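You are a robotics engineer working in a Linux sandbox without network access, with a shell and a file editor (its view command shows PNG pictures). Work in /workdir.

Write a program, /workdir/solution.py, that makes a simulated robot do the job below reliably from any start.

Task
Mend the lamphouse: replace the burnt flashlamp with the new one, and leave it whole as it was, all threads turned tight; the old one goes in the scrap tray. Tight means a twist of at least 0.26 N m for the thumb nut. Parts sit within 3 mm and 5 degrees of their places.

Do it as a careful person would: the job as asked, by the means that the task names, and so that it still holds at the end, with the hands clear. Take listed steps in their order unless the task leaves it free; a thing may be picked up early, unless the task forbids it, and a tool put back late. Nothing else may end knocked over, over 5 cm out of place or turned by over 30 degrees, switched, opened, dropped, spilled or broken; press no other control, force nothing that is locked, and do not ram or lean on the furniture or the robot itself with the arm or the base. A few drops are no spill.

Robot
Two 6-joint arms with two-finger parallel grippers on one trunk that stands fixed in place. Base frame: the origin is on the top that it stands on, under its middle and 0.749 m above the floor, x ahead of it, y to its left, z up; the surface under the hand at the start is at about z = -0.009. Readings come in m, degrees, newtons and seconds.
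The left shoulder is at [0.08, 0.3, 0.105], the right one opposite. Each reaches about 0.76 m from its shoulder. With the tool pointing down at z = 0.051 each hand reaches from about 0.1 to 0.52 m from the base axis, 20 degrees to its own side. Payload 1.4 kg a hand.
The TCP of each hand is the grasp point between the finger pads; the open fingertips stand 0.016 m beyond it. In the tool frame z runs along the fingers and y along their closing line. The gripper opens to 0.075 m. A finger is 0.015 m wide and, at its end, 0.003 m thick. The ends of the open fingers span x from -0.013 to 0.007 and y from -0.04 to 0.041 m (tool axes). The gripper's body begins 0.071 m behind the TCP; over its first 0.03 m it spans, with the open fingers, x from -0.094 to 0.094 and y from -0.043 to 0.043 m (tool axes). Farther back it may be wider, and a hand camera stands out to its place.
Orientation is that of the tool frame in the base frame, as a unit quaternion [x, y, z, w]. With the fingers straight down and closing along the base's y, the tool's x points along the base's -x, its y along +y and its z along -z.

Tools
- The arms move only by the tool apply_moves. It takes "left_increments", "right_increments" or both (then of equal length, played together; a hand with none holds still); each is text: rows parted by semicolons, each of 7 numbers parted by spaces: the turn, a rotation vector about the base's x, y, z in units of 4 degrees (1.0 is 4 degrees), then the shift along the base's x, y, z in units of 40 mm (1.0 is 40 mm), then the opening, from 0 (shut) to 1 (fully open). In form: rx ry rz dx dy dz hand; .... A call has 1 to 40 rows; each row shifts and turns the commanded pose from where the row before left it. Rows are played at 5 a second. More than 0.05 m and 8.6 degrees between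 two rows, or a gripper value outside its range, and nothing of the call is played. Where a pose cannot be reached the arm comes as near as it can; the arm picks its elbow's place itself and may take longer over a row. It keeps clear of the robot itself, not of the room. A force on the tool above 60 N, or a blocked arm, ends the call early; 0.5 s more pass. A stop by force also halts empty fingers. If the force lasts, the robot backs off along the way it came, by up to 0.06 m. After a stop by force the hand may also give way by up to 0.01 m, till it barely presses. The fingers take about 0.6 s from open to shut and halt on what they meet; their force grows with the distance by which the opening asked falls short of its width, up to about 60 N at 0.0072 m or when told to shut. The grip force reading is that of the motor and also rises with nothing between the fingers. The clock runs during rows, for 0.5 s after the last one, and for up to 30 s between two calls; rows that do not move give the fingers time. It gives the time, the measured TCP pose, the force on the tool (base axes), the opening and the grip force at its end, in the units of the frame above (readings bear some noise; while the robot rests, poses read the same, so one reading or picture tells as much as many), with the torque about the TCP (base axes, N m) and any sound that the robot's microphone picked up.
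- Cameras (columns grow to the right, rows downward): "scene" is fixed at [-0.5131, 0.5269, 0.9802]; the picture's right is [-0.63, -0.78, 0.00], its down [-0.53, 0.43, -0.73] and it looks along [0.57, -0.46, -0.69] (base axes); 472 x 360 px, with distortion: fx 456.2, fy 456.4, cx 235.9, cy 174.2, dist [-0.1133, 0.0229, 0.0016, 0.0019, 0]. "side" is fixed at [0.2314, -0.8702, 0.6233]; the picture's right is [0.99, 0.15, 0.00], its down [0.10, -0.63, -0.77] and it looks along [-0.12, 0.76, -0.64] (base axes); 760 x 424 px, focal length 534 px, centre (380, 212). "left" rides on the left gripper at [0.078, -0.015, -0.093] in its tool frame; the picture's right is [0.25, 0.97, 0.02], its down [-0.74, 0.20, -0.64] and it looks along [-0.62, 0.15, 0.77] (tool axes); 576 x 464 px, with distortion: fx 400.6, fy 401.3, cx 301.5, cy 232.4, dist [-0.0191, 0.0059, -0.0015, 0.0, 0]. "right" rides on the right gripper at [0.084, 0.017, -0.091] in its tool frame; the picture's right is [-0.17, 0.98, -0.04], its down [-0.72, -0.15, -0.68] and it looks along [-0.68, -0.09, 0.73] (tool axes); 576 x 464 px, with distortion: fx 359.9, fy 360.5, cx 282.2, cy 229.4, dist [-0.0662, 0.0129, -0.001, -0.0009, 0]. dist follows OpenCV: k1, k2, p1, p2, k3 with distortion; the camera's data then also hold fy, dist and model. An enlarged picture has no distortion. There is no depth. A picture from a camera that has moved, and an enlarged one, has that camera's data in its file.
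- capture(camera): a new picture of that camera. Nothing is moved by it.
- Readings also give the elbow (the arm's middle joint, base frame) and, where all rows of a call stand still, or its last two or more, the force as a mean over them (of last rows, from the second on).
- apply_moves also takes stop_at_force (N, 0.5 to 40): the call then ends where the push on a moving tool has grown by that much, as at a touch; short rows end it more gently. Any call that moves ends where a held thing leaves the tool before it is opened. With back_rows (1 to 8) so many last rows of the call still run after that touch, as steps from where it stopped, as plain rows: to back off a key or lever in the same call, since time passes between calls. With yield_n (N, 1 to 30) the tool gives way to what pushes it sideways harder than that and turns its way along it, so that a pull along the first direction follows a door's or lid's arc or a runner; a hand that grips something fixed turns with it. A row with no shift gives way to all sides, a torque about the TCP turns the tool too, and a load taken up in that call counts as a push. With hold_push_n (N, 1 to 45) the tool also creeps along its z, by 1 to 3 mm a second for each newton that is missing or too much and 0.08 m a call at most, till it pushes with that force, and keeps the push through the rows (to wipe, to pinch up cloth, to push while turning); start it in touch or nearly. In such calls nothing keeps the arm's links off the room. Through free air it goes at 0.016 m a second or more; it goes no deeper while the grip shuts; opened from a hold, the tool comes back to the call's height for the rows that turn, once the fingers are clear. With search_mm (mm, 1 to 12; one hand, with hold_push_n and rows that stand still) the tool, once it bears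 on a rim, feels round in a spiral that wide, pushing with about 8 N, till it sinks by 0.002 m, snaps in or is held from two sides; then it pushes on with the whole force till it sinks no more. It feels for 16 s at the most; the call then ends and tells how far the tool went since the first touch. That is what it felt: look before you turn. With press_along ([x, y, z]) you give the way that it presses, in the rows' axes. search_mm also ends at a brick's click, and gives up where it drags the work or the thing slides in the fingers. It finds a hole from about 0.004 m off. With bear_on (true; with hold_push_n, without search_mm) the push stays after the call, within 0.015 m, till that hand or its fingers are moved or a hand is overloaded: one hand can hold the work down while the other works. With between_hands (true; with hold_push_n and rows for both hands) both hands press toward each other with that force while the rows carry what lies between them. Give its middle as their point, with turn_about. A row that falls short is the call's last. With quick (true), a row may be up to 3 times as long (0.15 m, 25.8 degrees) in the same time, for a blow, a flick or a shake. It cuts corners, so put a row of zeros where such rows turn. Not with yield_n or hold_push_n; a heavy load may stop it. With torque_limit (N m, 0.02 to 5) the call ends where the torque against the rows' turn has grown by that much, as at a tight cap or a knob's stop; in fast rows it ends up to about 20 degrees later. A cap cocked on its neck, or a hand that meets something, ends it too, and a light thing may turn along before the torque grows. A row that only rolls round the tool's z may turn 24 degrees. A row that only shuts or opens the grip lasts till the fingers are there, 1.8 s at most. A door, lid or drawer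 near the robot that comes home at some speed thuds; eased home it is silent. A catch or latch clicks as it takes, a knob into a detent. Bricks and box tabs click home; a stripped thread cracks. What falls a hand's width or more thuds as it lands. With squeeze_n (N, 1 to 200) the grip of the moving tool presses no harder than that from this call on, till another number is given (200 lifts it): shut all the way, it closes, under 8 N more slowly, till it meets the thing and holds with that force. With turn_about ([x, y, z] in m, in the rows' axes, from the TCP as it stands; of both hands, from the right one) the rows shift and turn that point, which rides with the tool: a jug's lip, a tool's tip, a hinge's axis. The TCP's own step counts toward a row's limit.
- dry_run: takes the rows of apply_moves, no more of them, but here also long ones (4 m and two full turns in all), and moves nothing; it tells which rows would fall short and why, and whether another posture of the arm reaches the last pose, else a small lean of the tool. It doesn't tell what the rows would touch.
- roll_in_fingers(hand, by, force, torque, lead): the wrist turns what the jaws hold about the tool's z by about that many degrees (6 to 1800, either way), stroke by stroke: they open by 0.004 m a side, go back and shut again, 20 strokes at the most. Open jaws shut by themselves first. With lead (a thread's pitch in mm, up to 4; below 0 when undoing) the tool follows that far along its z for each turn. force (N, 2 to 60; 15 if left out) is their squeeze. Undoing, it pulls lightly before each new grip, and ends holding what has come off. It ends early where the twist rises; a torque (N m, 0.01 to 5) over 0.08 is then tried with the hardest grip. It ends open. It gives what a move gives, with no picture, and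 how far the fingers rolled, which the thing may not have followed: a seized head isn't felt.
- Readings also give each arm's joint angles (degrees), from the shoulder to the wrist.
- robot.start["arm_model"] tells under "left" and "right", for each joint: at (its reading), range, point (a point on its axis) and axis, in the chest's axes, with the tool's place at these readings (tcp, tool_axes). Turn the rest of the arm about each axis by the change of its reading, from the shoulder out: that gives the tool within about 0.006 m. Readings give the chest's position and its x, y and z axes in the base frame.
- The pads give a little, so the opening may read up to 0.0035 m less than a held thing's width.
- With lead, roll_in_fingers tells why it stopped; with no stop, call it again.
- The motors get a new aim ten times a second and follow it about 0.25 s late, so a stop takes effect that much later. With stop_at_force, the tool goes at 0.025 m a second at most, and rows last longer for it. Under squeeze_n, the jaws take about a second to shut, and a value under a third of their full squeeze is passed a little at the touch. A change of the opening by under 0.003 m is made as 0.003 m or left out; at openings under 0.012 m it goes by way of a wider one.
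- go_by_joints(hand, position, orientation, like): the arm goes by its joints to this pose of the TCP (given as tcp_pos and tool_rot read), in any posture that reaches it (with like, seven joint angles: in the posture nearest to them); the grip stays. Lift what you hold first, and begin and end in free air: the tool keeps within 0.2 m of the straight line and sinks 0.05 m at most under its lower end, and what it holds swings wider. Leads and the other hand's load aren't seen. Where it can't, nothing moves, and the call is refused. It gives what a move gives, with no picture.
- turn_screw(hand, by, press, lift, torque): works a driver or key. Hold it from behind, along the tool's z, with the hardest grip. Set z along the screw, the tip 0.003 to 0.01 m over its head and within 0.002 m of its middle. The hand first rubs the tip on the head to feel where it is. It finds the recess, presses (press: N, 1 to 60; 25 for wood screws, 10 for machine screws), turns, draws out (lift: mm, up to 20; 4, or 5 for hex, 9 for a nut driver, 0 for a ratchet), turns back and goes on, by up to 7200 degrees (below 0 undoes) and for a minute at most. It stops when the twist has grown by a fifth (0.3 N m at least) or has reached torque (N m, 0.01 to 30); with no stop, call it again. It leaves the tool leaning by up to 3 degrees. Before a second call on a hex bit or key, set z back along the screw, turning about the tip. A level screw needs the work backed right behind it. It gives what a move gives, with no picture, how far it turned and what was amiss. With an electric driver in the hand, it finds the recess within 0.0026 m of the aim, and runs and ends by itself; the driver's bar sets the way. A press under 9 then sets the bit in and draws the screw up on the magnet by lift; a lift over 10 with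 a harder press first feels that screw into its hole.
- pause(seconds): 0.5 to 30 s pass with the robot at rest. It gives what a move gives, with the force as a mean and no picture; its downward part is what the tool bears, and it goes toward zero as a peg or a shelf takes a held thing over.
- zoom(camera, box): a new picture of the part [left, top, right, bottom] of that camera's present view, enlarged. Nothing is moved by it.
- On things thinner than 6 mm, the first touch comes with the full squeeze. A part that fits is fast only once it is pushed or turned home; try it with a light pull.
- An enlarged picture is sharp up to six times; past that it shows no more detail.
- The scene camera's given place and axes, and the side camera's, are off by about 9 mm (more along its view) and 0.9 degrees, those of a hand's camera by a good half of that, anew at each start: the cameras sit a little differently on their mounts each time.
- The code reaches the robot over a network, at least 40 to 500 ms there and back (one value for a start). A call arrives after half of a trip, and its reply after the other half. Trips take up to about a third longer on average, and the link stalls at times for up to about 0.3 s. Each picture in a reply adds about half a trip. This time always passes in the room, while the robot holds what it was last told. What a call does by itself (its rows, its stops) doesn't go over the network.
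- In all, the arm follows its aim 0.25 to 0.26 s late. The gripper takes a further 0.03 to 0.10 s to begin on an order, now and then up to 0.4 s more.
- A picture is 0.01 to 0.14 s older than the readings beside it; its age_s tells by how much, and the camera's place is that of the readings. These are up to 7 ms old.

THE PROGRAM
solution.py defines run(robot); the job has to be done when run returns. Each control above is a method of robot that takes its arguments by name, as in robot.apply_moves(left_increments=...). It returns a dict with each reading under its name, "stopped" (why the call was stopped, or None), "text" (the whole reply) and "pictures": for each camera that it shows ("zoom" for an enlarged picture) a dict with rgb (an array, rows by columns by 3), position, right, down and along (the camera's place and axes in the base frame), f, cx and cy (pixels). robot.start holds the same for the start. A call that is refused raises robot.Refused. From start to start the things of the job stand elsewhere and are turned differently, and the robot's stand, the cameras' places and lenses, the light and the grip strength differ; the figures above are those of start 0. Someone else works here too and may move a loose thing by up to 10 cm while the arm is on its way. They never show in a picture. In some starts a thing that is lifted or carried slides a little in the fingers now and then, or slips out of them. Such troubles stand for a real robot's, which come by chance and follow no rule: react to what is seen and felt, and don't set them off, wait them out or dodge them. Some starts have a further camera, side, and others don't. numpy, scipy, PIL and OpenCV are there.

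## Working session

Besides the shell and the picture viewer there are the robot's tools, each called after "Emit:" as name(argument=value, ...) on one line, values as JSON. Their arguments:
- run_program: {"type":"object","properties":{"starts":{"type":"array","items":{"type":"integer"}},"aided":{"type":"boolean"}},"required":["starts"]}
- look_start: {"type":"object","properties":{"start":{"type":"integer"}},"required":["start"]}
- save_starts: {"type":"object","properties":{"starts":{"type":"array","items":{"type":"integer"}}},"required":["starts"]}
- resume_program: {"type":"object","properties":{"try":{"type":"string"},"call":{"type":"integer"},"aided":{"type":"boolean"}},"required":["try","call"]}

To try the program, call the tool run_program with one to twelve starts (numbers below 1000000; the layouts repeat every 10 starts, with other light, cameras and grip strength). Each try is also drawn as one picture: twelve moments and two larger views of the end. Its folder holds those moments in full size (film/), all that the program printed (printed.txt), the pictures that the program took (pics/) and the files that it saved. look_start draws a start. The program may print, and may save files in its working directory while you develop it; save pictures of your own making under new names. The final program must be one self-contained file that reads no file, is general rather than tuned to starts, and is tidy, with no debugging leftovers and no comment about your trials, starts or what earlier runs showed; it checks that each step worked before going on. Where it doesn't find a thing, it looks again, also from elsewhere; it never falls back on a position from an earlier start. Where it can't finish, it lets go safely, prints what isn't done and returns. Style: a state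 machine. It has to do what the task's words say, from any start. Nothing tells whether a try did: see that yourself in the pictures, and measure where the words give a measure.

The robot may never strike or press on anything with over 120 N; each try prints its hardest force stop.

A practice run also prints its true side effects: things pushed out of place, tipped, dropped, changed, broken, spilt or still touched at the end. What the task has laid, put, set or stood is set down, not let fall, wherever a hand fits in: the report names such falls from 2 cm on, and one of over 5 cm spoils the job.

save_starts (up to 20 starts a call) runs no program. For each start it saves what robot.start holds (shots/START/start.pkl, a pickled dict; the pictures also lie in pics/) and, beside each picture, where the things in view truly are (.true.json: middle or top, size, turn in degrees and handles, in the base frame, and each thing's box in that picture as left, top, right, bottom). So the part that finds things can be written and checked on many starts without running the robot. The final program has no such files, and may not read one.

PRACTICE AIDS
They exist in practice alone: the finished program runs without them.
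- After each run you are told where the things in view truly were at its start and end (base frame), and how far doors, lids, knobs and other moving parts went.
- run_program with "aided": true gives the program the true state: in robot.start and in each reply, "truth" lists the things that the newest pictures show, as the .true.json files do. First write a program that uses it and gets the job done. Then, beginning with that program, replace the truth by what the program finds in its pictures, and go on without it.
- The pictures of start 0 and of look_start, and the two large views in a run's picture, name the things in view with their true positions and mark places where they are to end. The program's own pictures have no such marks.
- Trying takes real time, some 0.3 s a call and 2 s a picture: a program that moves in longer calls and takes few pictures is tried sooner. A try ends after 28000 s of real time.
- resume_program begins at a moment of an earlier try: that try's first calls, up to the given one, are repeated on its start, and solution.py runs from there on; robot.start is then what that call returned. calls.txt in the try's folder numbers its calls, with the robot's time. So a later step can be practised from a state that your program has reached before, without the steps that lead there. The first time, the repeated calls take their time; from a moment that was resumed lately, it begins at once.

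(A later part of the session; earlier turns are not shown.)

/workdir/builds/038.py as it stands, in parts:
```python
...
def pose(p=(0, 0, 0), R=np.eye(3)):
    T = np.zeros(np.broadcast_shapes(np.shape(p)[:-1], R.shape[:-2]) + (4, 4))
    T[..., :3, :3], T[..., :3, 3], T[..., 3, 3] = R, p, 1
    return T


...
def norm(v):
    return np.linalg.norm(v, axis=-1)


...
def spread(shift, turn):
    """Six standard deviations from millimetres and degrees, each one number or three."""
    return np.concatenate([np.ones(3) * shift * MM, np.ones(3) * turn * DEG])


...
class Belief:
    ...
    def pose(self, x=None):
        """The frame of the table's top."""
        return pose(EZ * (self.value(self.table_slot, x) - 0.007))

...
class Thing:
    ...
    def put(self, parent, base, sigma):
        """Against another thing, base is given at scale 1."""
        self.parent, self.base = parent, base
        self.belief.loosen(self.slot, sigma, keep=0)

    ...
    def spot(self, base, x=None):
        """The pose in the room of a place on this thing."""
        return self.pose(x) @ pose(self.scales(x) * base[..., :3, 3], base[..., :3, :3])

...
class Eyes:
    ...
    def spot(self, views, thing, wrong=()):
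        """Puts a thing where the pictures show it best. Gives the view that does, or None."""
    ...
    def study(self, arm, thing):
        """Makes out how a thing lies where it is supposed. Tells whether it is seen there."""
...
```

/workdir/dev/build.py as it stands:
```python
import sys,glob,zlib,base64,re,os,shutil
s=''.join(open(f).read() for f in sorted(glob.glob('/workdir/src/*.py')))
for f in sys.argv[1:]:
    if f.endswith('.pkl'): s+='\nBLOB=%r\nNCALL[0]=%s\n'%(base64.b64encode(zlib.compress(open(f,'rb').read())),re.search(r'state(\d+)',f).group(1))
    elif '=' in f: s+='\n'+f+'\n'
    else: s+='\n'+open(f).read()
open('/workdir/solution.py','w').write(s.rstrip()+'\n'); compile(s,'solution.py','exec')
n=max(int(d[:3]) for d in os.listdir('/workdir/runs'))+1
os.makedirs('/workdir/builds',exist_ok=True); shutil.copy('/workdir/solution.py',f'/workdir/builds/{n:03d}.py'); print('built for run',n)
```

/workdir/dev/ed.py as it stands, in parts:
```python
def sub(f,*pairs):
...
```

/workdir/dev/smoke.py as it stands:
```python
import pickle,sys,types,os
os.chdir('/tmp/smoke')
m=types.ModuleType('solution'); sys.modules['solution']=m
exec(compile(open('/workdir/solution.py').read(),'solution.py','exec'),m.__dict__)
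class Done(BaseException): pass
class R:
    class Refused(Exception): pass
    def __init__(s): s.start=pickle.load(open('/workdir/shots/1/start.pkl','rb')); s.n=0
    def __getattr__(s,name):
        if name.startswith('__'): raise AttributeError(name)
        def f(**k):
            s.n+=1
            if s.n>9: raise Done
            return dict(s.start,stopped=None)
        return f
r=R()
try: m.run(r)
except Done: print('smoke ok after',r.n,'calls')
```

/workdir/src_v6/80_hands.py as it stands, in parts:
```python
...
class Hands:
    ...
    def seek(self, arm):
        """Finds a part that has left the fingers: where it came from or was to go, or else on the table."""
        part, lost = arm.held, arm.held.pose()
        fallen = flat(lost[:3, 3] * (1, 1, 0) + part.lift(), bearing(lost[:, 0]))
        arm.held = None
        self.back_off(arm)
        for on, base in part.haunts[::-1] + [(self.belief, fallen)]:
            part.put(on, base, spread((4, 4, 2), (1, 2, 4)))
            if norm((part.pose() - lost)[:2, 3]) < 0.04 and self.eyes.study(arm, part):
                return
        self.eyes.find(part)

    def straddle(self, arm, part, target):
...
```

```bash
cd /workdir; cat src/40_belief.py src/50_arm.py
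```

```text
# ----------------------------------------------------------------------------- what the robot believes

class Belief:
    """One Kalman filter over the errors of arms and cameras, the parts' scale and the things' poses."""

    def __init__(self):
        self.x, self.P = np.zeros(0), np.zeros((0, 0))
        self.random = np.random.default_rng(0)
        self.table_slot = self.add([0.008])

    def add(self, sigma):
        slot = slice(len(self.x), len(self.x) + len(sigma))
        self.x, self.P = np.pad(self.x, (0, len(sigma))), np.pad(self.P, (0, len(sigma)))
        self.loosen(slot, sigma)
        return slot

    def loosen(self, slot, sigma, keep=1.0):
        """Keeps that share of what is known of a slot, and adds doubt."""
        self.x, self.P = self.x.copy(), self.P.copy()
        self.x[slot] *= keep
        self.P[slot] *= keep
        self.P[:, slot] *= keep
        self.P[slot, slot] += np.diag(np.square(sigma))

    def value(self, slot, x=None):
        return (self.x if x is None else x)[..., slot]

    def pose(self, x=None):
        """The frame of the table's top."""
        return pose(EZ * (self.value(self.table_slot, x) - 0.007))

    def match(self, picture, camera, things, screens, within):
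        """Fits the things' edges to those within that distance. Nothing is believed until the Match is accepted."""
        def seen(x, which):
            back = inv(camera.pose(x))
            return np.array([back @ thing.placed(x) for thing in which])

        def outlines(x):
            placed = list(zip([thing.solid for thing in things + screens], seen(x, things + screens)))
            return [Outline(picture, solid, T, placed) for solid, T in placed[:len(things)]]

        root = np.linalg.cholesky(self.P + 1e-14 * np.eye(len(self.x)))
        z, reach = np.zeros(len(self.x)), None
        while True:
            x = self.x + root @ z
            lines = outlines(x)
            shown = [k for k, line in enumerate(lines) if line.count]
            if sum(line.count for line in lines) < 12:
                return Match(self, things, lines)
            changes = np.moveaxis(seen(x + 1e-3 * root.T, things) - seen(x, things)[:, None], 1, -1)[:, :3] / 1e-3
            slopes = np.vstack([lines[k].slopes(changes[k]) for k in shown])
            blur = np.mean([lines[k].blur for k in shown])
            widest = np.clip(within * picture.focal[0] / np.median(norm(lines[shown[0]].points)), 8, 80)
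            reach = reach / 2.2 if reach else np.clip(2.5 * np.percentile(norm(slopes), 85), 6 * blur, widest)
            for k in shown:
                lines[k].search(max(reach, 3 * blur))
            place, strength, weight = [np.concatenate([getattr(lines[k], name) for k in shown])
                                       for name in ("place", "strength", "weight")]
            ways = np.linalg.eigh(slopes.T @ slopes)[1][:, -6 * len(shown):]
            slopes = slopes @ ways
            starts = self.random.normal(size=(int(2 * reach) if reach > 4 * blur else 0, ways.shape[1]))
            starts *= np.minimum(1.2, 0.4 * reach / np.sqrt(np.square(starts @ slopes.T).mean(1)))[:, None]
            step, trust = align(slopes, place, strength, weight, -z @ ways,
                                np.vstack([np.zeros(ways.shape[1]), starts]),
                                np.geomspace(max(reach / 4, blur), max(reach / 25, blur), 14))
            z = z + ways @ step
            if reach < 3 * blur:
                break
        x = self.x + root @ z
        known = ways @ ((slopes.T * (0.5 * trust / blur ** 2)) @ slopes) @ ways.T
        return Match(self, things, outlines(x), x, root @ np.linalg.solve(np.eye(len(z)) + known, root.T), norm(z))


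class Match:
    """A fit to one picture: the belief it leads to, and which of the expected edges were found."""

    def __init__(self, belief, things, lines, x=None, P=None, surprise=0.0):
        self.belief, self.lines, self.x, self.P, self.surprise = belief, lines, x, P, surprise
        self.tally = {thing: np.zeros((2, 2)) for thing in things}
        for thing, line in zip(things, lines):
            if line.count and x is not None:
                groups = np.stack([line.lengthwise, ~line.lengthwise], 1)
                self.tally[thing] = np.array([line.weight * line.support(), line.weight]) @ groups

    def count(self, *things):
        """The edges found and expected, each lengthwise and crosswise."""
        return sum(self.tally[thing] for thing in things or self.tally)

    def share(self, *things):
        found, expected = self.count(*things)
        return ((found + 3 * found.sum() / (expected.sum() + 0.5)) / (expected + 3)).min()

    def merit(self):
        found, expected = self.count().sum(1)
        return 2 * found - expected

    def beats(self, other, share):
        """Whether it finds clearly more edges than another fit does."""
        return self.merit() > other.merit() + 2 + share * min(self.count()[1].sum(), 30)

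    def good(self, least):
        return self.share() >= least and self.surprise < 7

    def accept(self):
        self.belief.x, self.belief.P = self.x, (self.P + self.P.T) / 2


class Thing:
    """A solid whose pose is known against a parent: the table, another thing or a hand.

    Without a parent it has yet to be found. size is the slot of its scale. Its mark is the patch
    of colour by which it is sought: stuff, length, width and height over the table in mm. It is
    sought within a quarter turn of its heading. On the table it lies in one of its rests: turned
    by a yaw, and tipped about its own x by a tilt."""

    def __init__(self, belief, name, solid, size, mark=None):
        self.belief, self.name, self.solid, self.size, self.mark = belief, name, solid, size, mark
        self.parent, self.base, self.heading = None, np.eye(4), -TURN / 4
        self.rests, self.tilt = [(0, 0)], 0
        self.slot = belief.add(spread(1, 1))

    def put(self, parent, base, sigma):
        """Against another thing, base is given at scale 1."""
        self.parent, self.base = parent, base
        self.belief.loosen(self.slot, sigma, keep=0)

    def doubt(self, shift, turn):
        self.belief.loosen(self.slot, spread(shift, turn))

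    def scales(self, x=None):
        return np.ones(3) + self.belief.value(self.size, x)

    def scale(self):
        return self.scales().mean()

    def spot(self, base, x=None):
        """The pose in the room of a place on this thing."""
        return self.pose(x) @ pose(self.scales(x) * base[..., :3, 3], base[..., :3, :3])

    def pose(self, x=None):
        origin = self.parent.spot(self.base, x) if isinstance(self.parent, Thing) else self.parent.pose(x) @ self.base
        return origin @ nudge(self.belief.value(self.slot, x)) @ self.tipped(self.tilt * (self.parent is self.belief))

    def middle(self):
        return np.mean(self.solid.bounds(), 0) * self.scale()

    def tipped(self, tilt):
        """Its pose on the table at this tilt, against the pose in which it would stand there."""
        if not tilt:
            return np.eye(4)
        T = spin(EX, tilt) @ pose(-self.middle())
        return raised(T, -apply(T, self.solid.corners * self.scale())[:, 2].min())

    def placed(self, x=None):
        """The map from the solid's own measures into the room."""
        return self.pose(x) @ pose(R=self.scales(x)[..., None] * np.eye(3))

    def rim(self, step=0.015):
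        return apply(self.placed(), self.solid.frame(step))

    def distance(self, points):
        return self.solid.distance(apply(np.linalg.inv(self.placed()), points)) * self.scale()

    def lift(self):
        """How far over the table its frame is when it lies there."""
        return max(-self.solid.bounds()[0][2], 0) * EZ

    def lowest(self):
        """The thing at the bottom of the pile that this one is in."""
        return self.parent.lowest() if isinstance(self.parent, Thing) else self


class Part(Thing):
    """A thing that the hands take, by its width and with the fingertips at the height tips.

    It belongs at seat on the lamphouse, and is guided for the last way down, which is entry.
    sway tells how much it tends to shift and tip between the fingers. Its heaves are the ways to
    tip it back: the hand's yaw against it, the hand's lean as it grips, and how far it can turn."""

    def __init__(self, *described, seat, entry, width, tips, squeeze, sway=1.0, round_about=False):
        super().__init__(*described)
        self.seat, self.entry, self.width, self.tips, self.squeeze = pose(seat), entry, width, tips, squeeze
        self.turns = spin(EZ, np.linspace(0, TURN, 18 if round_about else 2, endpoint=False))
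        self.sway, self.haunts, self.heaves = sway, [], []

    def opening(self):
        return self.width * self.scale() + 0.015


class Camera:
    """A camera on an arm or in the room, whose given place is a little off."""

    def __init__(self, robot, belief, name, arm=None):
        self.robot, self.belief, self.name, self.arm = robot, belief, name, arm
        self.lens = Picture(robot.capture(camera=name)["pictures"][name])
        self.mount = inv(arm.read_pose(arm.q)) @ self.lens.given if arm else self.lens.given
        self.slot = belief.add(spread((4, 4, 6), 0.3) if arm else spread((7, 7, 12), 0.9))

    def pose(self, x=None, q=None):
        bracket = self.arm.pose(x, q) @ inv(Arm.TO_FINGERS) if self.arm else np.eye(4)
        return bracket @ self.mount @ nudge(self.belief.value(self.slot, x))

    def shoot(self, points=None):
        """A new picture, enlarged around these points of the room if there are any."""
        if points is None:
            data = self.robot.capture(camera=self.name)["pictures"][self.name]
        else:
            size = self.lens.size
            pixels = np.clip(self.lens.project(apply(inv(self.pose()), points)), 0, size)
            half = size / 2 * np.clip(((np.ptp(pixels, axis=0) + 30) / size).max(), 1 / 6, 0.9)
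            middle = np.clip((pixels.min(0) + pixels.max(0)) / 2, half, size - half)
            box = [int(v) for v in (*(middle - half), *(middle + half))]
            data = self.robot.zoom(camera=self.name, box=box)["pictures"]["zoom"]
        picture = Picture(data, self.lens.gain)
        if self.arm:
            self.arm.note(picture.given @ inv(self.mount))
        return picture


# ----------------------------------------------------------------------------- the arms

OPEN = 0.075
FINGERTIP = 0.0202


class Arm:
    """One arm. A read pose is what its motors tell; pose() is where the fingers are believed to be.

    The joints are soft and have friction, so they come to rest short of their aim. The postures that have
    proved out of reach in the present step of the job are barred."""

    TO_FINGERS = pose((0, 0.0005, -0.0034))
    SLACK = np.array([0.18, 0, 0, 0.05, 0.08, 0.05]) * DEG
    PLAY = np.array([0.12, 0.06, 0.06, 0.12, 0.12, 0.12]) * DEG
    STIFFNESS = np.array([80, 80, 80, 10, 10, 10])
    WOBBLE = spread(0.25, 0.06)

    def __init__(self, robot, belief, side):
        self.robot, self.belief, self.side, self.name = robot, belief, side, side + " hand"
        model = robot.start["arm_model"][side]
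        self.joints = [k for k, axis in enumerate(model["axis"]) if np.any(axis)]
        chest = np.array(robot.start["chest position"]).round(3)
        self.axes = unit(np.array(model["axis"])[self.joints])
        self.points = np.array(model["point"])[self.joints] + chest
        self.origin = np.array(model["at"])[self.joints] * DEG
        self.limits = np.array(model["range"])[self.joints] * DEG
        self.tool = pose(model["tcp"] + chest, Rotation.from_matrix(np.array(model["tool_axes"]).T).as_matrix())
        self.base = self.points[0] * (1, 1, 0)
        self.folded = np.array([60 * np.sign(self.base[1] * self.axes[0, 2]), -8, 103, 85, 90, 0]) * DEG
        self.zero_slot = belief.add(np.array([1.5, 1, 1, 2, 2, 2]) * DEG)
        self.gain_slot = belief.add([0.005, 0.015, 0.015, 0.015, 0.008, 0.003])
        self.slack_slot = belief.add(np.array([0.06, 0.03, 0.03, 0.07, 0.07, 0.07]) * DEG)
        self.base_slot = belief.add(spread((1, 1, 3), 0.15))
        self.tool_slot = belief.add(spread(1, 0.15))
        self.play_slot = belief.add(self.PLAY)
        self.wobble_slot = belief.add(self.WOBBLE)
        self.q, self.heading, self.sag, self.held = self.origin, np.zeros(6), np.zeros(6), None
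        self.take(robot.start)
        self.aim, self.asked, self.barred = self.q, self.gap, []
        self.reaim()
        self.camera = Camera(robot, belief, side, self)

    # Where things are for given joint angles

    def links(self, q):
        """How each link has moved from its place in the arm's model."""
        R = rot((q - self.origin)[..., None] * self.axes)
        moved = pose(self.points - (R @ self.points[..., None])[..., 0], R)
        for k in range(1, 6):
            moved[..., k, :, :] = moved[..., k - 1, :, :] @ moved[..., k, :, :]
        return moved

    def true_links(self, x=None, q=None):
        q, value = self.q if q is None else q, self.belief.value
        true = (q + value(self.zero_slot, x) + value(self.gain_slot, x) * (q - self.origin) + value(self.play_slot, x)
                - (self.SLACK + value(self.slack_slot, x)) * self.heading)
        foot = pose(self.base) @ nudge(value(self.base_slot, x)) @ pose(-self.base)
        return foot[..., None, :, :] @ self.links(true)

    def read_pose(self, q):
        return self.links(q)[..., -1, :, :] @ self.tool

    def fingers(self, x=None):
        value = self.belief.value
        return self.tool @ self.TO_FINGERS @ nudge(value(self.tool_slot, x) + value(self.wobble_slot, x))

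    def pose(self, x=None, q=None):
        return self.true_links(x, q)[..., -1, :, :] @ self.fingers(x)

    placed = pose

    def levers(self, links):
        """For each joint, how the tool shifts and turns with it."""
        axes = (links[..., :3, :3] @ self.axes[..., None])[..., 0]
        points = (links[..., :3, :3] @ self.points[..., None])[..., 0] + links[..., :3, 3]
        return np.concatenate([np.cross(axes, (links[..., -1:, :, :] @ self.tool)[..., :3, 3] - points), axes], -1)

    def solve(self, target, q=None, read=False):
        """The joint readings that bring the fingers to poses; far beyond the limits where there are none."""
        if q is None:
            way, sense = bearing(target[..., :3, 3] - self.base), self.axes[0, 2]
            roll = wrap(bearing(target[..., 0]) - way - np.pi)
            q = np.stack(np.broadcast_arrays(sense * way, 0.2, 1.7, 1.2, np.pi / 2, -sense * roll), -1)
        tool = self.tool if read else self.fingers()
        for _ in range(14):
            links = self.links(q) if read else self.true_links(q=q)
            T = links[..., -1, :, :] @ tool
            miss = np.concatenate([(target - T)[..., :3, 3], rotvec(target @ inv(T))], -1)
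            there = np.abs(miss).max(-1, keepdims=True) < 2e-5
            if there.all():
                break
            J = self.levers(links)
            step = np.linalg.solve(J @ J.swapaxes(-1, -2) + 1e-6 * np.eye(6), J @ miss[..., None])[..., 0]
            q = q + step / np.maximum(1, np.abs(step).max(-1, keepdims=True) / 0.5)
        return np.where(there, q, TURN)

    def leeway(self, q):
        """The angle that is left to the nearest joint limit."""
        return np.minimum(q - self.limits[:, 0], self.limits[:, 1] - q).min(-1)

    def within_limits(self, q, margin):
        return np.clip(q, self.limits[:, 0] + margin, self.limits[:, 1] - margin)

    def limb(self, q, link, count):
        """Points along the upper arm (link 1) or the forearm (link 2)."""
        return apply(self.true_links(q=q)[..., link, :, :], np.linspace(*self.points[link:link + 2], count))

    def forearm(self, q):
        """The centres of balls that cover the forearm and the wrist's motor."""
        motor = apply(self.true_links(q=q)[..., 3, :, :], self.points[4:5])
        return np.concatenate([self.limb(q, 2, 6), motor], -2)

    def balls(self, gap=None):
        return hand_balls(max(self.gap, self.asked) if gap is None else gap, self.camera.mount[1, 3])

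    def bulk(self, q, gap=None):
        """The centres and radii of balls that cover the hand and the arm."""
        balls = self.balls(gap)
        centres = np.concatenate([apply(self.pose(q=q), balls[:, :3]), self.limb(q, 1, 6), self.forearm(q)], -2)
        return centres, np.concatenate([balls[:, 3], np.full(6, 0.06), np.full(7, 0.045)])

    def hold(self):
        """The pose of the held thing in the tool's frame."""
        return inv(self.pose()) @ self.held.pose()

    def lead_for(self, force, torque=(0, 0, 0), q=None):
        """How far the aim has to lead for the tool to press in this way."""
        return self.levers(self.true_links(q=q)) @ np.concatenate([force, torque]) / self.STIFFNESS

    def push(self):
        """The force with which the joints press the tool down, friction included."""
        return -np.linalg.solve(self.levers(self.true_links()), self.STIFFNESS * (self.aim - self.q - self.sag))[2]

    # Readings

    def note(self, read):
        self.passes(self.solve(read, self.q, read=True))

    def passes(self, q):
        self.heading = np.clip(self.heading + (q - self.q) / (0.2 * DEG), -1, 1)
        self.q = q

    def take(self, reply, lead_in=None):
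        """Takes in the readings of a reply; lead_in is the way that the joints last went."""
        def reading(name):
            return reply[f"{self.side}_{name}"]

        q = self.solve(pose(reading("tcp_pos"), Rotation.from_quat(reading("tool_rot")).as_matrix()),
                       np.array(reading("joint angles"))[self.joints] * DEG, read=True)
        keep = 0.95 * np.exp(-np.abs(q - self.q).max() / (25 * DEG))
        self.belief.loosen(self.play_slot, self.PLAY * np.sqrt(1 - keep ** 2), keep)
        self.belief.loosen(self.wobble_slot, self.WOBBLE * np.sqrt(1 - keep ** 2), keep)
        self.belief.loosen(self.zero_slot, np.full(6, 0.005 * DEG))
        if lead_in is not None:
            self.passes(q - lead_in)
        self.passes(q)
        self.gap, self.twist = reading("finger_gap"), reading("ft_torque")[2]
        self.solid = finger_shape(self.gap)

    # Moves

    def rows(self, aims, gaps):
        """The text for rows of joint angles and openings, from the present aim on."""
        T = self.read_pose(np.vstack([self.aim, aims]))
        rows = np.column_stack([rotvec(T[1:] @ inv(T[:-1])) / (4 * DEG), np.diff(T[:, :3, 3], axis=0) / 0.04,
                                np.clip(np.broadcast_to(gaps, len(aims)) / OPEN, 0, 1)])
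        return {f"{self.side}_increments": "; ".join(" ".join(f"{v:.5f}" for v in row) for row in rows)}

    def play(self, aims, gaps=None, **options):
        """Plays rows of joint angles and openings. Tells why the robot stopped, or None."""
        aims = self.within_limits(np.array(aims), 0.6 * DEG)
        gaps = np.full(len(aims), self.asked if gaps is None else gaps, float)
        jump = offset(self.read_pose(self.aim), self.read_pose(aims[0])) / (3 if options.get("quick") else 1)
        more = int(max(norm(jump[:3]) / 0.045, norm(jump[3:]) / (8 * DEG)))
        aims = np.vstack([np.linspace(self.aim, aims[0], more + 2)[1:-1], aims])
        gaps = np.pad(gaps, (more, 0), constant_values=self.asked)
        for first in range(0, len(aims), 40):
            some = slice(first, first + 40)
            reply = self.robot.apply_moves(**self.rows(aims[some], gaps[some]), **options)
            last_way = aims[some][-1] - aims[some][-4:][0]
            self.take(reply, last_way * (np.abs(last_way) > DEG))
            self.aim, self.asked = aims[some][-1], gaps[some][-1]
            if reply["stopped"] or any("out of reach" in key for key in reply):
                self.aim, self.adrift = self.q, True
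                self.barred += [] if reply["stopped"] else [self.q]
                return reply["stopped"] or "out of reach"
        return None

    def refuses(self, path):
        """Whether the robot would fall short anywhere along a path of joint angles."""
        reply = self.robot.dry_run(**self.rows(path[::-1][::len(path) // 40 + 1][::-1], self.asked))
        return any("fall short" in key for key in reply)

    def reaim(self):
        """In free air: tells the robot the aim anew, as stops and rows that fall short set its own one off."""
        angles = np.zeros(7)
        angles[self.joints] = self.aim / DEG
        self.adrift, here = False, self.read_pose(self.aim)
        try:
            self.take(self.robot.go_by_joints(hand=self.side, position=here[:3, 3].tolist(), like=angles.tolist(),
                                              orientation=Rotation.from_matrix(here[:3, :3]).as_quat().tolist()))
        except self.robot.Refused:
            self.adrift = True

    def trace(self, poses):
        """Joint angles along poses of the fingers."""
        path = self.solve(poses)
        if self.leeway(path).min() < -DEG:
            raise Trouble(f"the {self.name} can't reach")
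        return path

    def upward(self, start, height):
        """Joint angles on the way straight up from a pose; the tool leans where the wrist can't keep it as it is."""
        poses = between(start, raised(start, height), 0.008)
        for _ in range(5):
            path = self.solve(poses)
            near = self.leeway(path) > -25 * DEG
            if not near.any():
                raise Trouble(f"the {self.name} can't reach")
            path = self.within_limits(path[near], 2 * DEG)
            poses = pose(poses[near, :3, 3], self.pose(q=path)[:, :3, :3])
        return path

    def follow(self, path, **options):
        """Goes along joint angles through free air."""
        fading = np.clip(1 - np.arange(1, len(path) + 1) / 3, 0, 1)[:, None]
        aims = path + self.sag + fading * (self.aim - self.q - self.sag)
        stopped = self.play(np.vstack([aims, path[-1] + self.sag]), **options)
        if stopped:
            raise Trouble(f"the {self.name} was stopped: {stopped}")

    def move(self, target, pace=0.015, **options):
        """Goes straight to a pose, by pace metres a row."""
        self.follow(self.trace(between(self.pose(), target, pace)), **options)

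    def steer(self, target, pace=0.005, free=True):
        """Goes straight to a pose and keeps the aim ahead by what the joints lag.

        In free air, a joint that has to turn back is relieved of its lead at once."""
        path = self.trace(between(self.pose(), target, pace, 4 * DEG))
        lead, miss = self.aim - self.q, path[-1] - self.q
        if free:
            lead = np.where((miss * (lead - self.sag) < 0) & (np.abs(miss) > 0.04 * DEG), self.sag, lead)
        stopped = self.play(np.vstack([path, path[-1]]) + np.clip(lead, -3.5 * DEG, 3.5 * DEG))
        if stopped:
            raise Trouble(f"the {self.name} was stopped: {stopped}")

    def settle(self, target, within=0.5 * MM, tries=6):
        """In free air: creeps on against the joints' friction till the fingers are over or at the target."""
        for _ in range(tries):
            miss = offset(self.pose(), target) * (1, 1, 0.5, 0.03, 0.04, 0.08)
            if max(norm(miss[:3]), norm(miss[3:])) < within:
                return
            self.steer(target)

    def grip(self, gap, **options):
        self.play([self.aim] * 2, gap, **options)
```

```bash
cd /workdir; diff -r src src_v6 | head -150; awk 'length>120{print FILENAME": "FNR}' src/*.py; cat dev/drop2.py; cat dev/fuzz.py | head -80
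```

```text
diff -r src/60_room.py src_v6/60_room.py
25c25
<                          seat=HOOD_Z * EZ, entry=0.018, width=0.0337, tips=0.005, squeeze=55)
---
>                          seat=HOOD_Z * EZ, entry=0.018, width=0.0337, tips=0.005, squeeze=35)
27c27
<                           seat=PLATE_Z * EZ, entry=STUD_TOP - PLATE_Z, width=0.0438, tips=0.0008, squeeze=55)
---
>                           seat=PLATE_Z * EZ, entry=STUD_TOP - PLATE_Z, width=0.0438, tips=0.0008, squeeze=45)
92,97d91
<     def at_home(self, arm, q):
<         """Whether rows of joint angles keep a hand in its own work area, as unknown things may stand around that."""
<         places = arm.read_pose(q)[:, :3, 3]
<         in_front = not self.leaflet.parent or apply(inv(self.leaflet.pose()), places)[:, 1] < 0.05
<         return in_front & (self.outside(places, []) < 1.2 * places[:, 2] - 0.075)
< 
99c93,96
<         return self.postures[arm][self.at_home(arm, self.postures[arm])]
---
>         """The postures that keep a hand in its own work area, as unknown things may stand around that."""
>         places = arm.read_pose(self.postures[arm])[:, :3, 3]
>         in_front = not self.leaflet.parent or apply(inv(self.leaflet.pose()), places)[:, 1] < 0.05
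>         return self.postures[arm][in_front & (self.outside(places, []) < 1.2 * places[:, 2] - 0.075)]
136,155d132
<     def byways(self, arm, ends, count=500):
<         """Postures to pass between two ends: above these, all over the table, and for a load beside the direct way."""
<         random = self.belief.random
<         near, shifts = np.tile(ends, (3, 1)), np.outer(np.repeat([0.02, 0.045, 0.08], 2), EZ)
<         if arm.held:
<             near = np.vstack([near, ends[0] + np.outer(random.beta(0.4, 0.4, count), ends[1] - ends[0])])
<             shifts = np.vstack([shifts, random.normal(0, (0.06, 0.06, 0.02), (count, 3))])
<         q = arm.solve(pose(shifts) @ arm.pose(q=near), near)
<         usable = (arm.leeway(q) > -15 * DEG) & (self.at_home(arm, q) | ~shifts[:, :2].any(1))
<         return np.vstack([arm.within_limits(q[usable], 2 * DEG), random.permutation(self.roaming(arm))[:700]])
< 
<     def peril(self, arm, q):
<         """For rows of joint angles, how bad a fall of the load would be: the deeper the worse, most so onto things."""
<         if not arm.held:
<             return np.zeros(len(q))
<         rim = apply(inv(self.belief.pose()) @ arm.pose(q=q) @ inv(arm.pose()), arm.held.rim(0.04))
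<         below = apply(self.belief.pose(), rim.reshape(-1, 3) * (1, 1, 0) + 0.004 * EZ)
<         apart = np.min([thing.distance(below).reshape(len(q), -1) for thing in self.known([arm.held])], (0, 2))
<         return np.maximum(rim[..., 2].min(1) / 0.04, 1) * (1 + 2 * ramp(apart, 0.02, 0)) - 1
< 
157c134
<         """Rows of joint angles to a goal, by a short way that keeps well clear and puts a load in little peril."""
---
>         """Rows of joint angles to a goal, by a short way that keeps well clear and carries a load low."""
162c139
<             return np.where(clear - spare < near_ends.min(-1, initial=margin), np.inf, 14 * ramp(clear, 0.03, 0)).max(0)
---
>             return np.where(clear - spare < near_ends.min(-1, initial=margin), np.inf, ramp(clear, 0.03, 0)).max(0)
168c145,147
<         nodes = self.byways(arm, ends)
---
>         postures = self.belief.random.permutation(self.roaming(arm))[:700]
>         lifted = np.vstack([arm.solve(raised(arm.pose(q=ends), height), ends) for height in (0.02, 0.045, 0.08)])
>         nodes = np.vstack([arm.within_limits(lifted[arm.leeway(lifted) > -15 * DEG], 2 * DEG), postures])
170,172c149,151
<         length = cdist(nodes * JOINT_EFFORT, nodes * JOINT_EFFORT) + 1e-9
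<         toll = self.peril(arm, nodes) + crowding(nodes)
<         cost = length * (1 + (toll + toll[:, None]) / 2) + 0.03
---
>         length = cdist(nodes * JOINT_EFFORT, nodes * JOINT_EFFORT)
>         height = arm.read_pose(nodes)[:, 2, 3]
>         cost = length * (1 + (3 * (height + height[:, None]) if arm.held else 0)) + 0.03
177c156
<             hoped, before = dijkstra(cost, indices=1, return_predecessors=True)
---
>             before = dijkstra(cost, indices=1, return_predecessors=True)[1]
183a163,164
>             if all(checked[leg] for leg in legs):
>                 return np.vstack(list(legs.values()))
186,187c167,168
<                     q = np.linspace(nodes[a], nodes[b], 2 * len(rows) + 1)
<                     cost[a, b] = cost[b, a] = length[a, b] * (1 + self.peril(arm, q) + crowding(q)).mean() + 0.03
---
>                     toll = 4 * crowding(np.linspace(nodes[a], nodes[b], 2 * len(rows) + 1)).mean()
>                     cost[a, b] = cost[b, a] = cost[a, b] + toll * (length[a, b] + 1e-9)
189,190d169
<             if sum(cost[leg] for leg in legs) < hoped[0] * (1.001 + (attempt / 150) ** 2):
<                 return np.vstack(list(legs.values()))
diff -r src/70_eyes.py src_v6/70_eyes.py
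166c166
<     def propped(self, arm, part, place, tilts):
---
>     def propped(self, arm, part, place):
168,173c168,172
<         view, found = self.close_view(arm, part), []
<         for tilt, slope in zip(*combinations(tilts, np.arange(-24, 25, 8) * DEG)):
<             part.tilt, T = tilt, place @ spin(EY, slope)
<             part.put(self.belief, raised(T, -apply(T @ part.tipped(tilt), part.solid.corners)[:, 2].min()), PROPPED)
<             found.append((self.match(view.picture, arm.camera, [part], within=0.025), part.base, tilt))
<         match, part.base, part.tilt = max(found, key=lambda each: each[0].merit())
---
>         view, found, part.tilt = self.close_view(arm, part), [], 0
>         for T in place @ spin(EY, np.arange(-24, 25, 8) * DEG):
>             part.put(self.belief, raised(T, -apply(T, part.solid.corners)[:, 2].min()), PROPPED)
>             found.append((self.match(view.picture, arm.camera, [part], within=0.025), part.base))
>         match, part.base = max(found, key=lambda each: each[0].merit())
186c185
<         return self.propped(arm, thing, place, [thing.tilt] if lying else [tilt for _, tilt in thing.rests])
---
>         return self.propped(arm, thing, place)
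# induced drops early in the carry (as the real ones came), with a picture of the landing
DROP_STATES={5,6,9,10}; DONE=set(); RNG=[None]
_ap=Hands.approach
def _ap2(self,arm,target,thing):
    job=JOB[0]; part=arm.held
    if RNG[0] is None: RNG[0]=np.random.default_rng(int(abs(arm.camera.lens.focal[0])*1000))
    rng=RNG[0]
    if not part or job.state in DONE or job.state not in DROP_STATES or part.tilt or (job.state>6 and not thing): return _ap(self,arm,target,thing)
    DONE.add(job.state)
    T=target(); top=max([e.rim()[:,2].max() for e in self.room.pile(thing)]) if thing else -np.inf
    if arm.adrift: arm.reaim()
    path=self.room.route(arm,arm.upward(T,max(top+FINGERTIP+0.02-T[2,3],0.035))[-1],0.01)
    path=path[:int(rng.choice([4,5,5,6,6,9]))]+arm.sag
    dbg('DROP',part.name,np.round(apply(arm.pose(q=path[-2])@arm.hold(),part.middle())/MM))
    arm.play(path,[0]*(len(path)-2)+[part.opening()]*2); arm.grip(0); arm.grip(0); arm.aim,arm.adrift=arm.q,True
    dbg('LANDED',part.name,[(t['centre'],t['yaw'],t['tilt']) for t in truth(arm.robot,TRUE.get(part.name,part.name))])
    raise Trouble('D')
Hands.approach=_ap2
_print=print
def print(*a,**k):
    s=str(a[0]) if a else ''
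    if s.startswith('Not done'): _print(s[:45])
    elif s.startswith('While'): dbg(s)
    else: _print(*a,**k)
# planner fuzz: random layout jitter, arm errors, disturbances, simulated refusals; job.run() with retries
from fake import *
import io,contextlib
def seg(c,a,b):
    t=np.clip(((c-a)*(b-a)).sum(-1)/(((b-a)**2).sum(-1)+1e-12),0,1); return norm(c-a-t[...,None]*(b-a))
ORIG={}
def orig(cls,n): return ORIG.setdefault((cls,n),cls.__dict__[n])
def fuzz(seed):
    k=seed%10; rng=np.random.default_rng(seed); rb=Fake(k+10*int(rng.integers(4))); job=Job(rb); R=job.room; B=R.belief; B.random=np.random.default_rng(seed)
    if k==4:
        L={n:flat((x,y,0),a*DEG) for n,x,y,a in(('lamphouse body',.217,.112,-97),('leaflet',.392,.085,-100),('scrap tray',.189,-.206,-94),('lamp cradle',.275,.338,-102))}; sc=.955
    else: L,sc=layout(k)
    B.x[R.body.size]=sc-1; B.x[B.table_slot]=rng.uniform(-.01,.01)
    for a in R.arms: B.x[a.zero_slot]=rng.normal(0,np.array([1,.7,.7,1.4,1.4,1.4])*DEG); B.x[a.base_slot]=rng.normal(0,spread((1,1,3),.15))
    for n in L: L[n]=pose((*rng.normal(0,.003,2),0))@L[n]@spin(EZ,rng.normal(0,.7*DEG))
    harsh=rng.uniform(-.002,.007); notes=[]; low=[1]
    def bad(a,q):
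        b=a.balls().copy(); b[-1,3]=.017; c=apply(a.read_pose(q),b[:,:3]); sh,el=np.split(apply(a.links(q)[:,1],a.points[1:3]),2,1)
        d=np.min([seg(c,sh,el)-.032,norm(c-sh)-.044]+[norm(np.maximum(np.abs(c-o.base)-(.038,.102,.026),0))-.011 for o in R.arms],0)
        return (d-b[:,3]).min(1)<harsh
    def play(self,aims,gaps=None,**o):
        aims=self.within_limits(np.array(aims),.6*DEG); gaps=np.broadcast_to(self.asked if gaps is None else gaps,len(aims))
        T=self.read_pose(aims); d=offset(T[:-1],T[1:]); f=3 if o.get('quick') else 1
        assert norm(d[:,:3]).max(initial=0)<.05*f and norm(d[:,3:]).max(initial=0)<8.6*DEG*f,(norm(d[:,:3]).max(),norm(d[:,3:]).max()/DEG)
        no=bad(self,aims)&~bad(self,self.q[None]); self.aim=self.q=np.vstack([self.q,aims[~no]])[-1]
        self.asked=gaps[-1]; self.gap=self.asked if self.asked else self.wide; self.solid=finger_shape(self.gap)
        if no.any(): self.adrift=True; self.barred.append(self.q); return 'out of reach'
    def refuses(s,p): r=bool(bad(s,p).any() and not bad(s,s.q[None])[0]); return r
    Arm.reaim=lambda s:setattr(s,"adrift",False); Arm.play=play; Arm.refuses=refuses; Arm.wide=0
    def clasp(s,arm,part): arm.wide=part.width*sc; arm.grip(0)
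    Hands.clasp=clasp
    def td(arm,target): arm.move(target); return 0
    Hands.touch_down=staticmethod(td)
    Spanner.twist=lambda s,readings=1: (s.height()<1e-5)*.6
    Eyes.look=lambda s,*a,**k: True
    def glance(s,arm):
        if not s.bare.any(): s.bare=R.outside(CHART,R.things)<0
    Eyes.glance=glance; Eyes.measure_fingers=lambda s,a:None
    View.__init__=lambda s,*a:None
    ov=orig(Eyes,'overview'); Eyes.overview=lambda s: ov(s)[:0]
    names={R.body:'lamphouse body',R.leaflet:'leaflet',R.tray:'scrap tray',R.cradle:'lamp cradle'}
    Eyes.spot=lambda s,v,t,wrong=():t.put(B,L[names[t]],ANYWHERE) or True
    victim=[R.hood,R.plate,R.cradle,R.tray,R.plate,R.hood,*R.nuts][rng.integers(8)]; ap=orig(Hands,'approach'); done=[]
    def approach(s,arm,target,th):
        if th and th.lowest() is victim and not done:
            th=victim; done.append(1); b0=th.base
            for _ in range(100):
                th.base=pose(rot(EZ*rng.uniform(0,TURN))[0]*rng.uniform(.05,.1))@b0@spin(EZ,rng.uniform(-.3,.3))
                if all(o.distance(th.rim()).min()>.015 for o in R.known(R.pile(th))) and th.base[0,3]>.1: break
            else: th.base=b0
            notes.append('%s->%s'%(th.name,np.round(th.base[:2,3]/MM))); raise Trouble('moved')
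        return ap(s,arm,target,th)
    Hands.approach=approach
    slipat=rng.choice([1,2,14,15,16,99,99,99]); cs=orig(Spanner,'check_stand')
    def check(s):
        if job.state>=slipat and not s.helper and (not s.ballast or rng.random()<.03):
            R.body.base=R.body.base@nudge(np.array([rng.normal(0,.002),rng.normal(0,.008),0,0,0,rng.uniform(3,12)*DEG*(1 if job.state<3 else -1)]))
        cs(s)
    Spanner.check_stand=check
    rt=orig(Room,'route')
    def route(s,arm,goal,margin):
        p=rt(s,arm,goal,margin); low[0]=min(low[0],s.clearance(arm,p)[0].min()); return p
    Room.route=route
    t0=time.time(); out=io.StringIO()
    with contextlib.redirect_stdout(out):
        try: job.run()
        except Exception: print('CRASH',traceback.format_exc()[-600:])
    lines=[l.replace('While trying to ','') for l in out.getvalue().splitlines() if 'stay put' not in l and ': moved' not in l and 'is mended' not in l]
    print(seed,'FAIL' if job.state<len(job.STATES) else 'ok','%.0fs low %.0f harsh %.0f slip %d'%(time.time()-t0,low[0]/MM,harsh/MM,slipat),*notes,'|',' '.join(l[:700 if 'CRASH' in out.getvalue() else 110] for l in lines if 'Not done' not in l),flush=True)
    return job
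if __name__=='__main__':
    for s in range(*map(int,sys.argv[1:])): fuzz(s)
```

```bash
cd /workdir; cat dev/ed.py; cat > /tmp/e.py <<'EOF'
exec(open('/workdir/dev/ed.py').read())
sub('80','''            part.put(on, base, spread((4, 4, 2), (1, 2, 4)))
            if norm((part.pose() - lost)[:2, 3]) < 0.04 and self.eyes.study(arm, part):
                return
''','''            part.put(on, base, spread((4, 4, 2), (1, 2, 4)))
            seen = norm((part.pose() - lost)[:2, 3]) < 0.04 and self.eyes.study(arm, part)
            if seen and (on is not self.room.body or norm((part.pose() - on.spot(base))[:3, 3]) < 0.011):
                return
''')
EOF
python3 /tmp/e.py; grep -n "def seek" -A14 src/80_hands.py
cd dev; (timeout 560 python3 fuzz.py 20 60 2 > /tmp/f1.txt 2>&1 &) ; timeout 560 python3 fuzz.py 21 60 2 > /tmp/f2.txt 2>&1; cat /tmp/f1.txt /tmp/f2.txt | cut -c1-260
```

```text
def sub(f,*pairs):
    import glob
    f=glob.glob('/workdir/src/'+f+'*')[0] if '/' not in f else f
    s=open(f).read()
    for a,b in zip(pairs[::2],pairs[1::2]):
        if isinstance(a,tuple):
            assert s.count(a[0])==1,(f,a[0],s.count(a[0])); i=s.index(a[0]); j=s.index(a[1],i+1) if a[1] else len(s); s=s[:i]+b+s[j:]
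        else:
            assert s.count(a)==1,(f,a,s.count(a)); s=s.replace(a,b)
    open(f,'w').write(s)
151:    def seek(self, arm):
152-        """Finds a part that has left the fingers: where it came from or was to go, or else on the table."""
153-        part, lost = arm.held, arm.held.pose()
154-        fallen = flat(lost[:3, 3] * (1, 1, 0) + part.lift(), bearing(lost[:, 0]))
155-        arm.held = None
156-        self.back_off(arm)
157-        for on, base in part.haunts[::-1] + [(self.belief, fallen)]:
158-            part.put(on, base, spread((4, 4, 2), (1, 2, 4)))
159-            seen = norm((part.pose() - lost)[:2, 3]) < 0.04 and self.eyes.study(arm, part)
160-            if seen and (on is not self.room.body or norm((part.pose() - on.spot(base))[:3, 3]) < 0.011):
161-                return
162-        self.eyes.find(part)
163-
164-    def straddle(self, arm, part, target):
165-        """Brings the open fingers to both sides of a part."""
20 ok 33s low 9 harsh 5 slip 15 lamp cradle->[145. 189.] | 
22 ok 39s low 5 harsh -0 slip 1 lamp cradle->[191. 251.] | 
24 ok 33s low 10 harsh 0 slip 15 lamp cradle->[256. 431.] | 
26 ok 26s low 8 harsh 4 slip 99 scrap tray->[ 184. -233.] | 
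28 ok 28s low 10 harsh 6 slip 15 first thumb nut->[209. 316.] | 
30 ok 37s low 12 harsh 7 slip 2 clamp plate->[216. 178.] | 
32 ok 28s low 4 harsh 1 slip 99 clamp plate->[351. 274.] | 
34 ok 33s low 11 harsh -2 slip 15 reflector hood->[103.  25.] | 
36 ok 43s low 8 harsh 1 slip 2 clamp plate->[474. 377.] | 
38 ok 28s low 9 harsh 7 slip 99 scrap tray->[ 211. -299.] | 
40 ok 28s low 8 harsh -1 slip 99 reflector hood->[ 478. -386.] | 
42 ok 33s low 10 harsh 0 slip 16 first thumb nut->[263. 303.] | 
44 ok 33s low 11 harsh 3 slip 16 reflector hood->[182. 397.] | 
46 ok 38s low 8 harsh 2 slip 2 second thumb nut->[ 271. -250.] | 
48 ok 39s low 7 harsh -1 slip 1 scrap tray->[ 186. -296.] | 
50 ok 32s low 7 harsh -2 slip 14 first thumb nut->[146.  16.] | 
21 ok 28s low 9 harsh 4 slip 14 first thumb nut->[264. 362.] | 
23 ok 26s low 8 harsh 7 slip 99 reflector hood->[267. 165.] | 
25 ok 41s low 8 harsh -1 slip 1 clamp plate->[398. 412.] | 
27 ok 37s low 6 harsh 1 slip 1 reflector hood->[ 382. -291.] | 
29 ok 23s low 6 harsh -2 slip 99 reflector hood->[116.  70.] | 
31 ok 28s low 10 harsh 3 slip 15 second thumb nut->[344. 420.] | 
33 ok 35s low 8 harsh 5 slip 1 scrap tray->[ 218. -194.] | fit the new flashlamp: there is no free way for the left hand.
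35 ok 27s low 10 harsh -1 slip 99 lamp cradle->[159. 310.] | 
37 ok 29s low 9 harsh 6 slip 99 reflector hood->[ 421. -275.] | 
39 ok 25s low 9 harsh 5 slip 99 clamp plate->[480. 481.] | 
41 ok 26s low 9 harsh 1 slip 99 second thumb nut->[145.  59.] | 
43 ok 30s low 8 harsh 1 slip 16 reflector hood->[272. 310.] | 
45 ok 36s low 10 harsh -1 slip 14 clamp plate->[454. 374.] | 
47 ok 25s low 9 harsh 4 slip 99 reflector hood->[238.  42.] | 
49 ok 29s low 9 harsh 2 slip 15 lamp cradle->[237. 475.] | 
51 ok 25s low 9 harsh -1 slip 15 second thumb nut->[304. 398.] | 
53 ok 35s low 10 harsh 2 slip 14 reflector hood->[268. 226.] | 
55 ok 27s low 10 harsh 3 slip 99 first thumb nut->[160. -61.] | 
```

```bash
cd /workdir; pkill -f fuzz.py; python3 dev/build.py; python3 dev/smoke.py; cp solution.py builds/final_v7.py; rm -rf src_v7; cp -r src src_v7; wc -l solution.py; grep -n "dbg\|truth\|open(" solution.py; python3 -m pyflakes solution.py 2>&1 | head
```

```text
built for run 39
smoke ok after 10 calls
2462 solution.py
python3.13: No module named pyflakes
```

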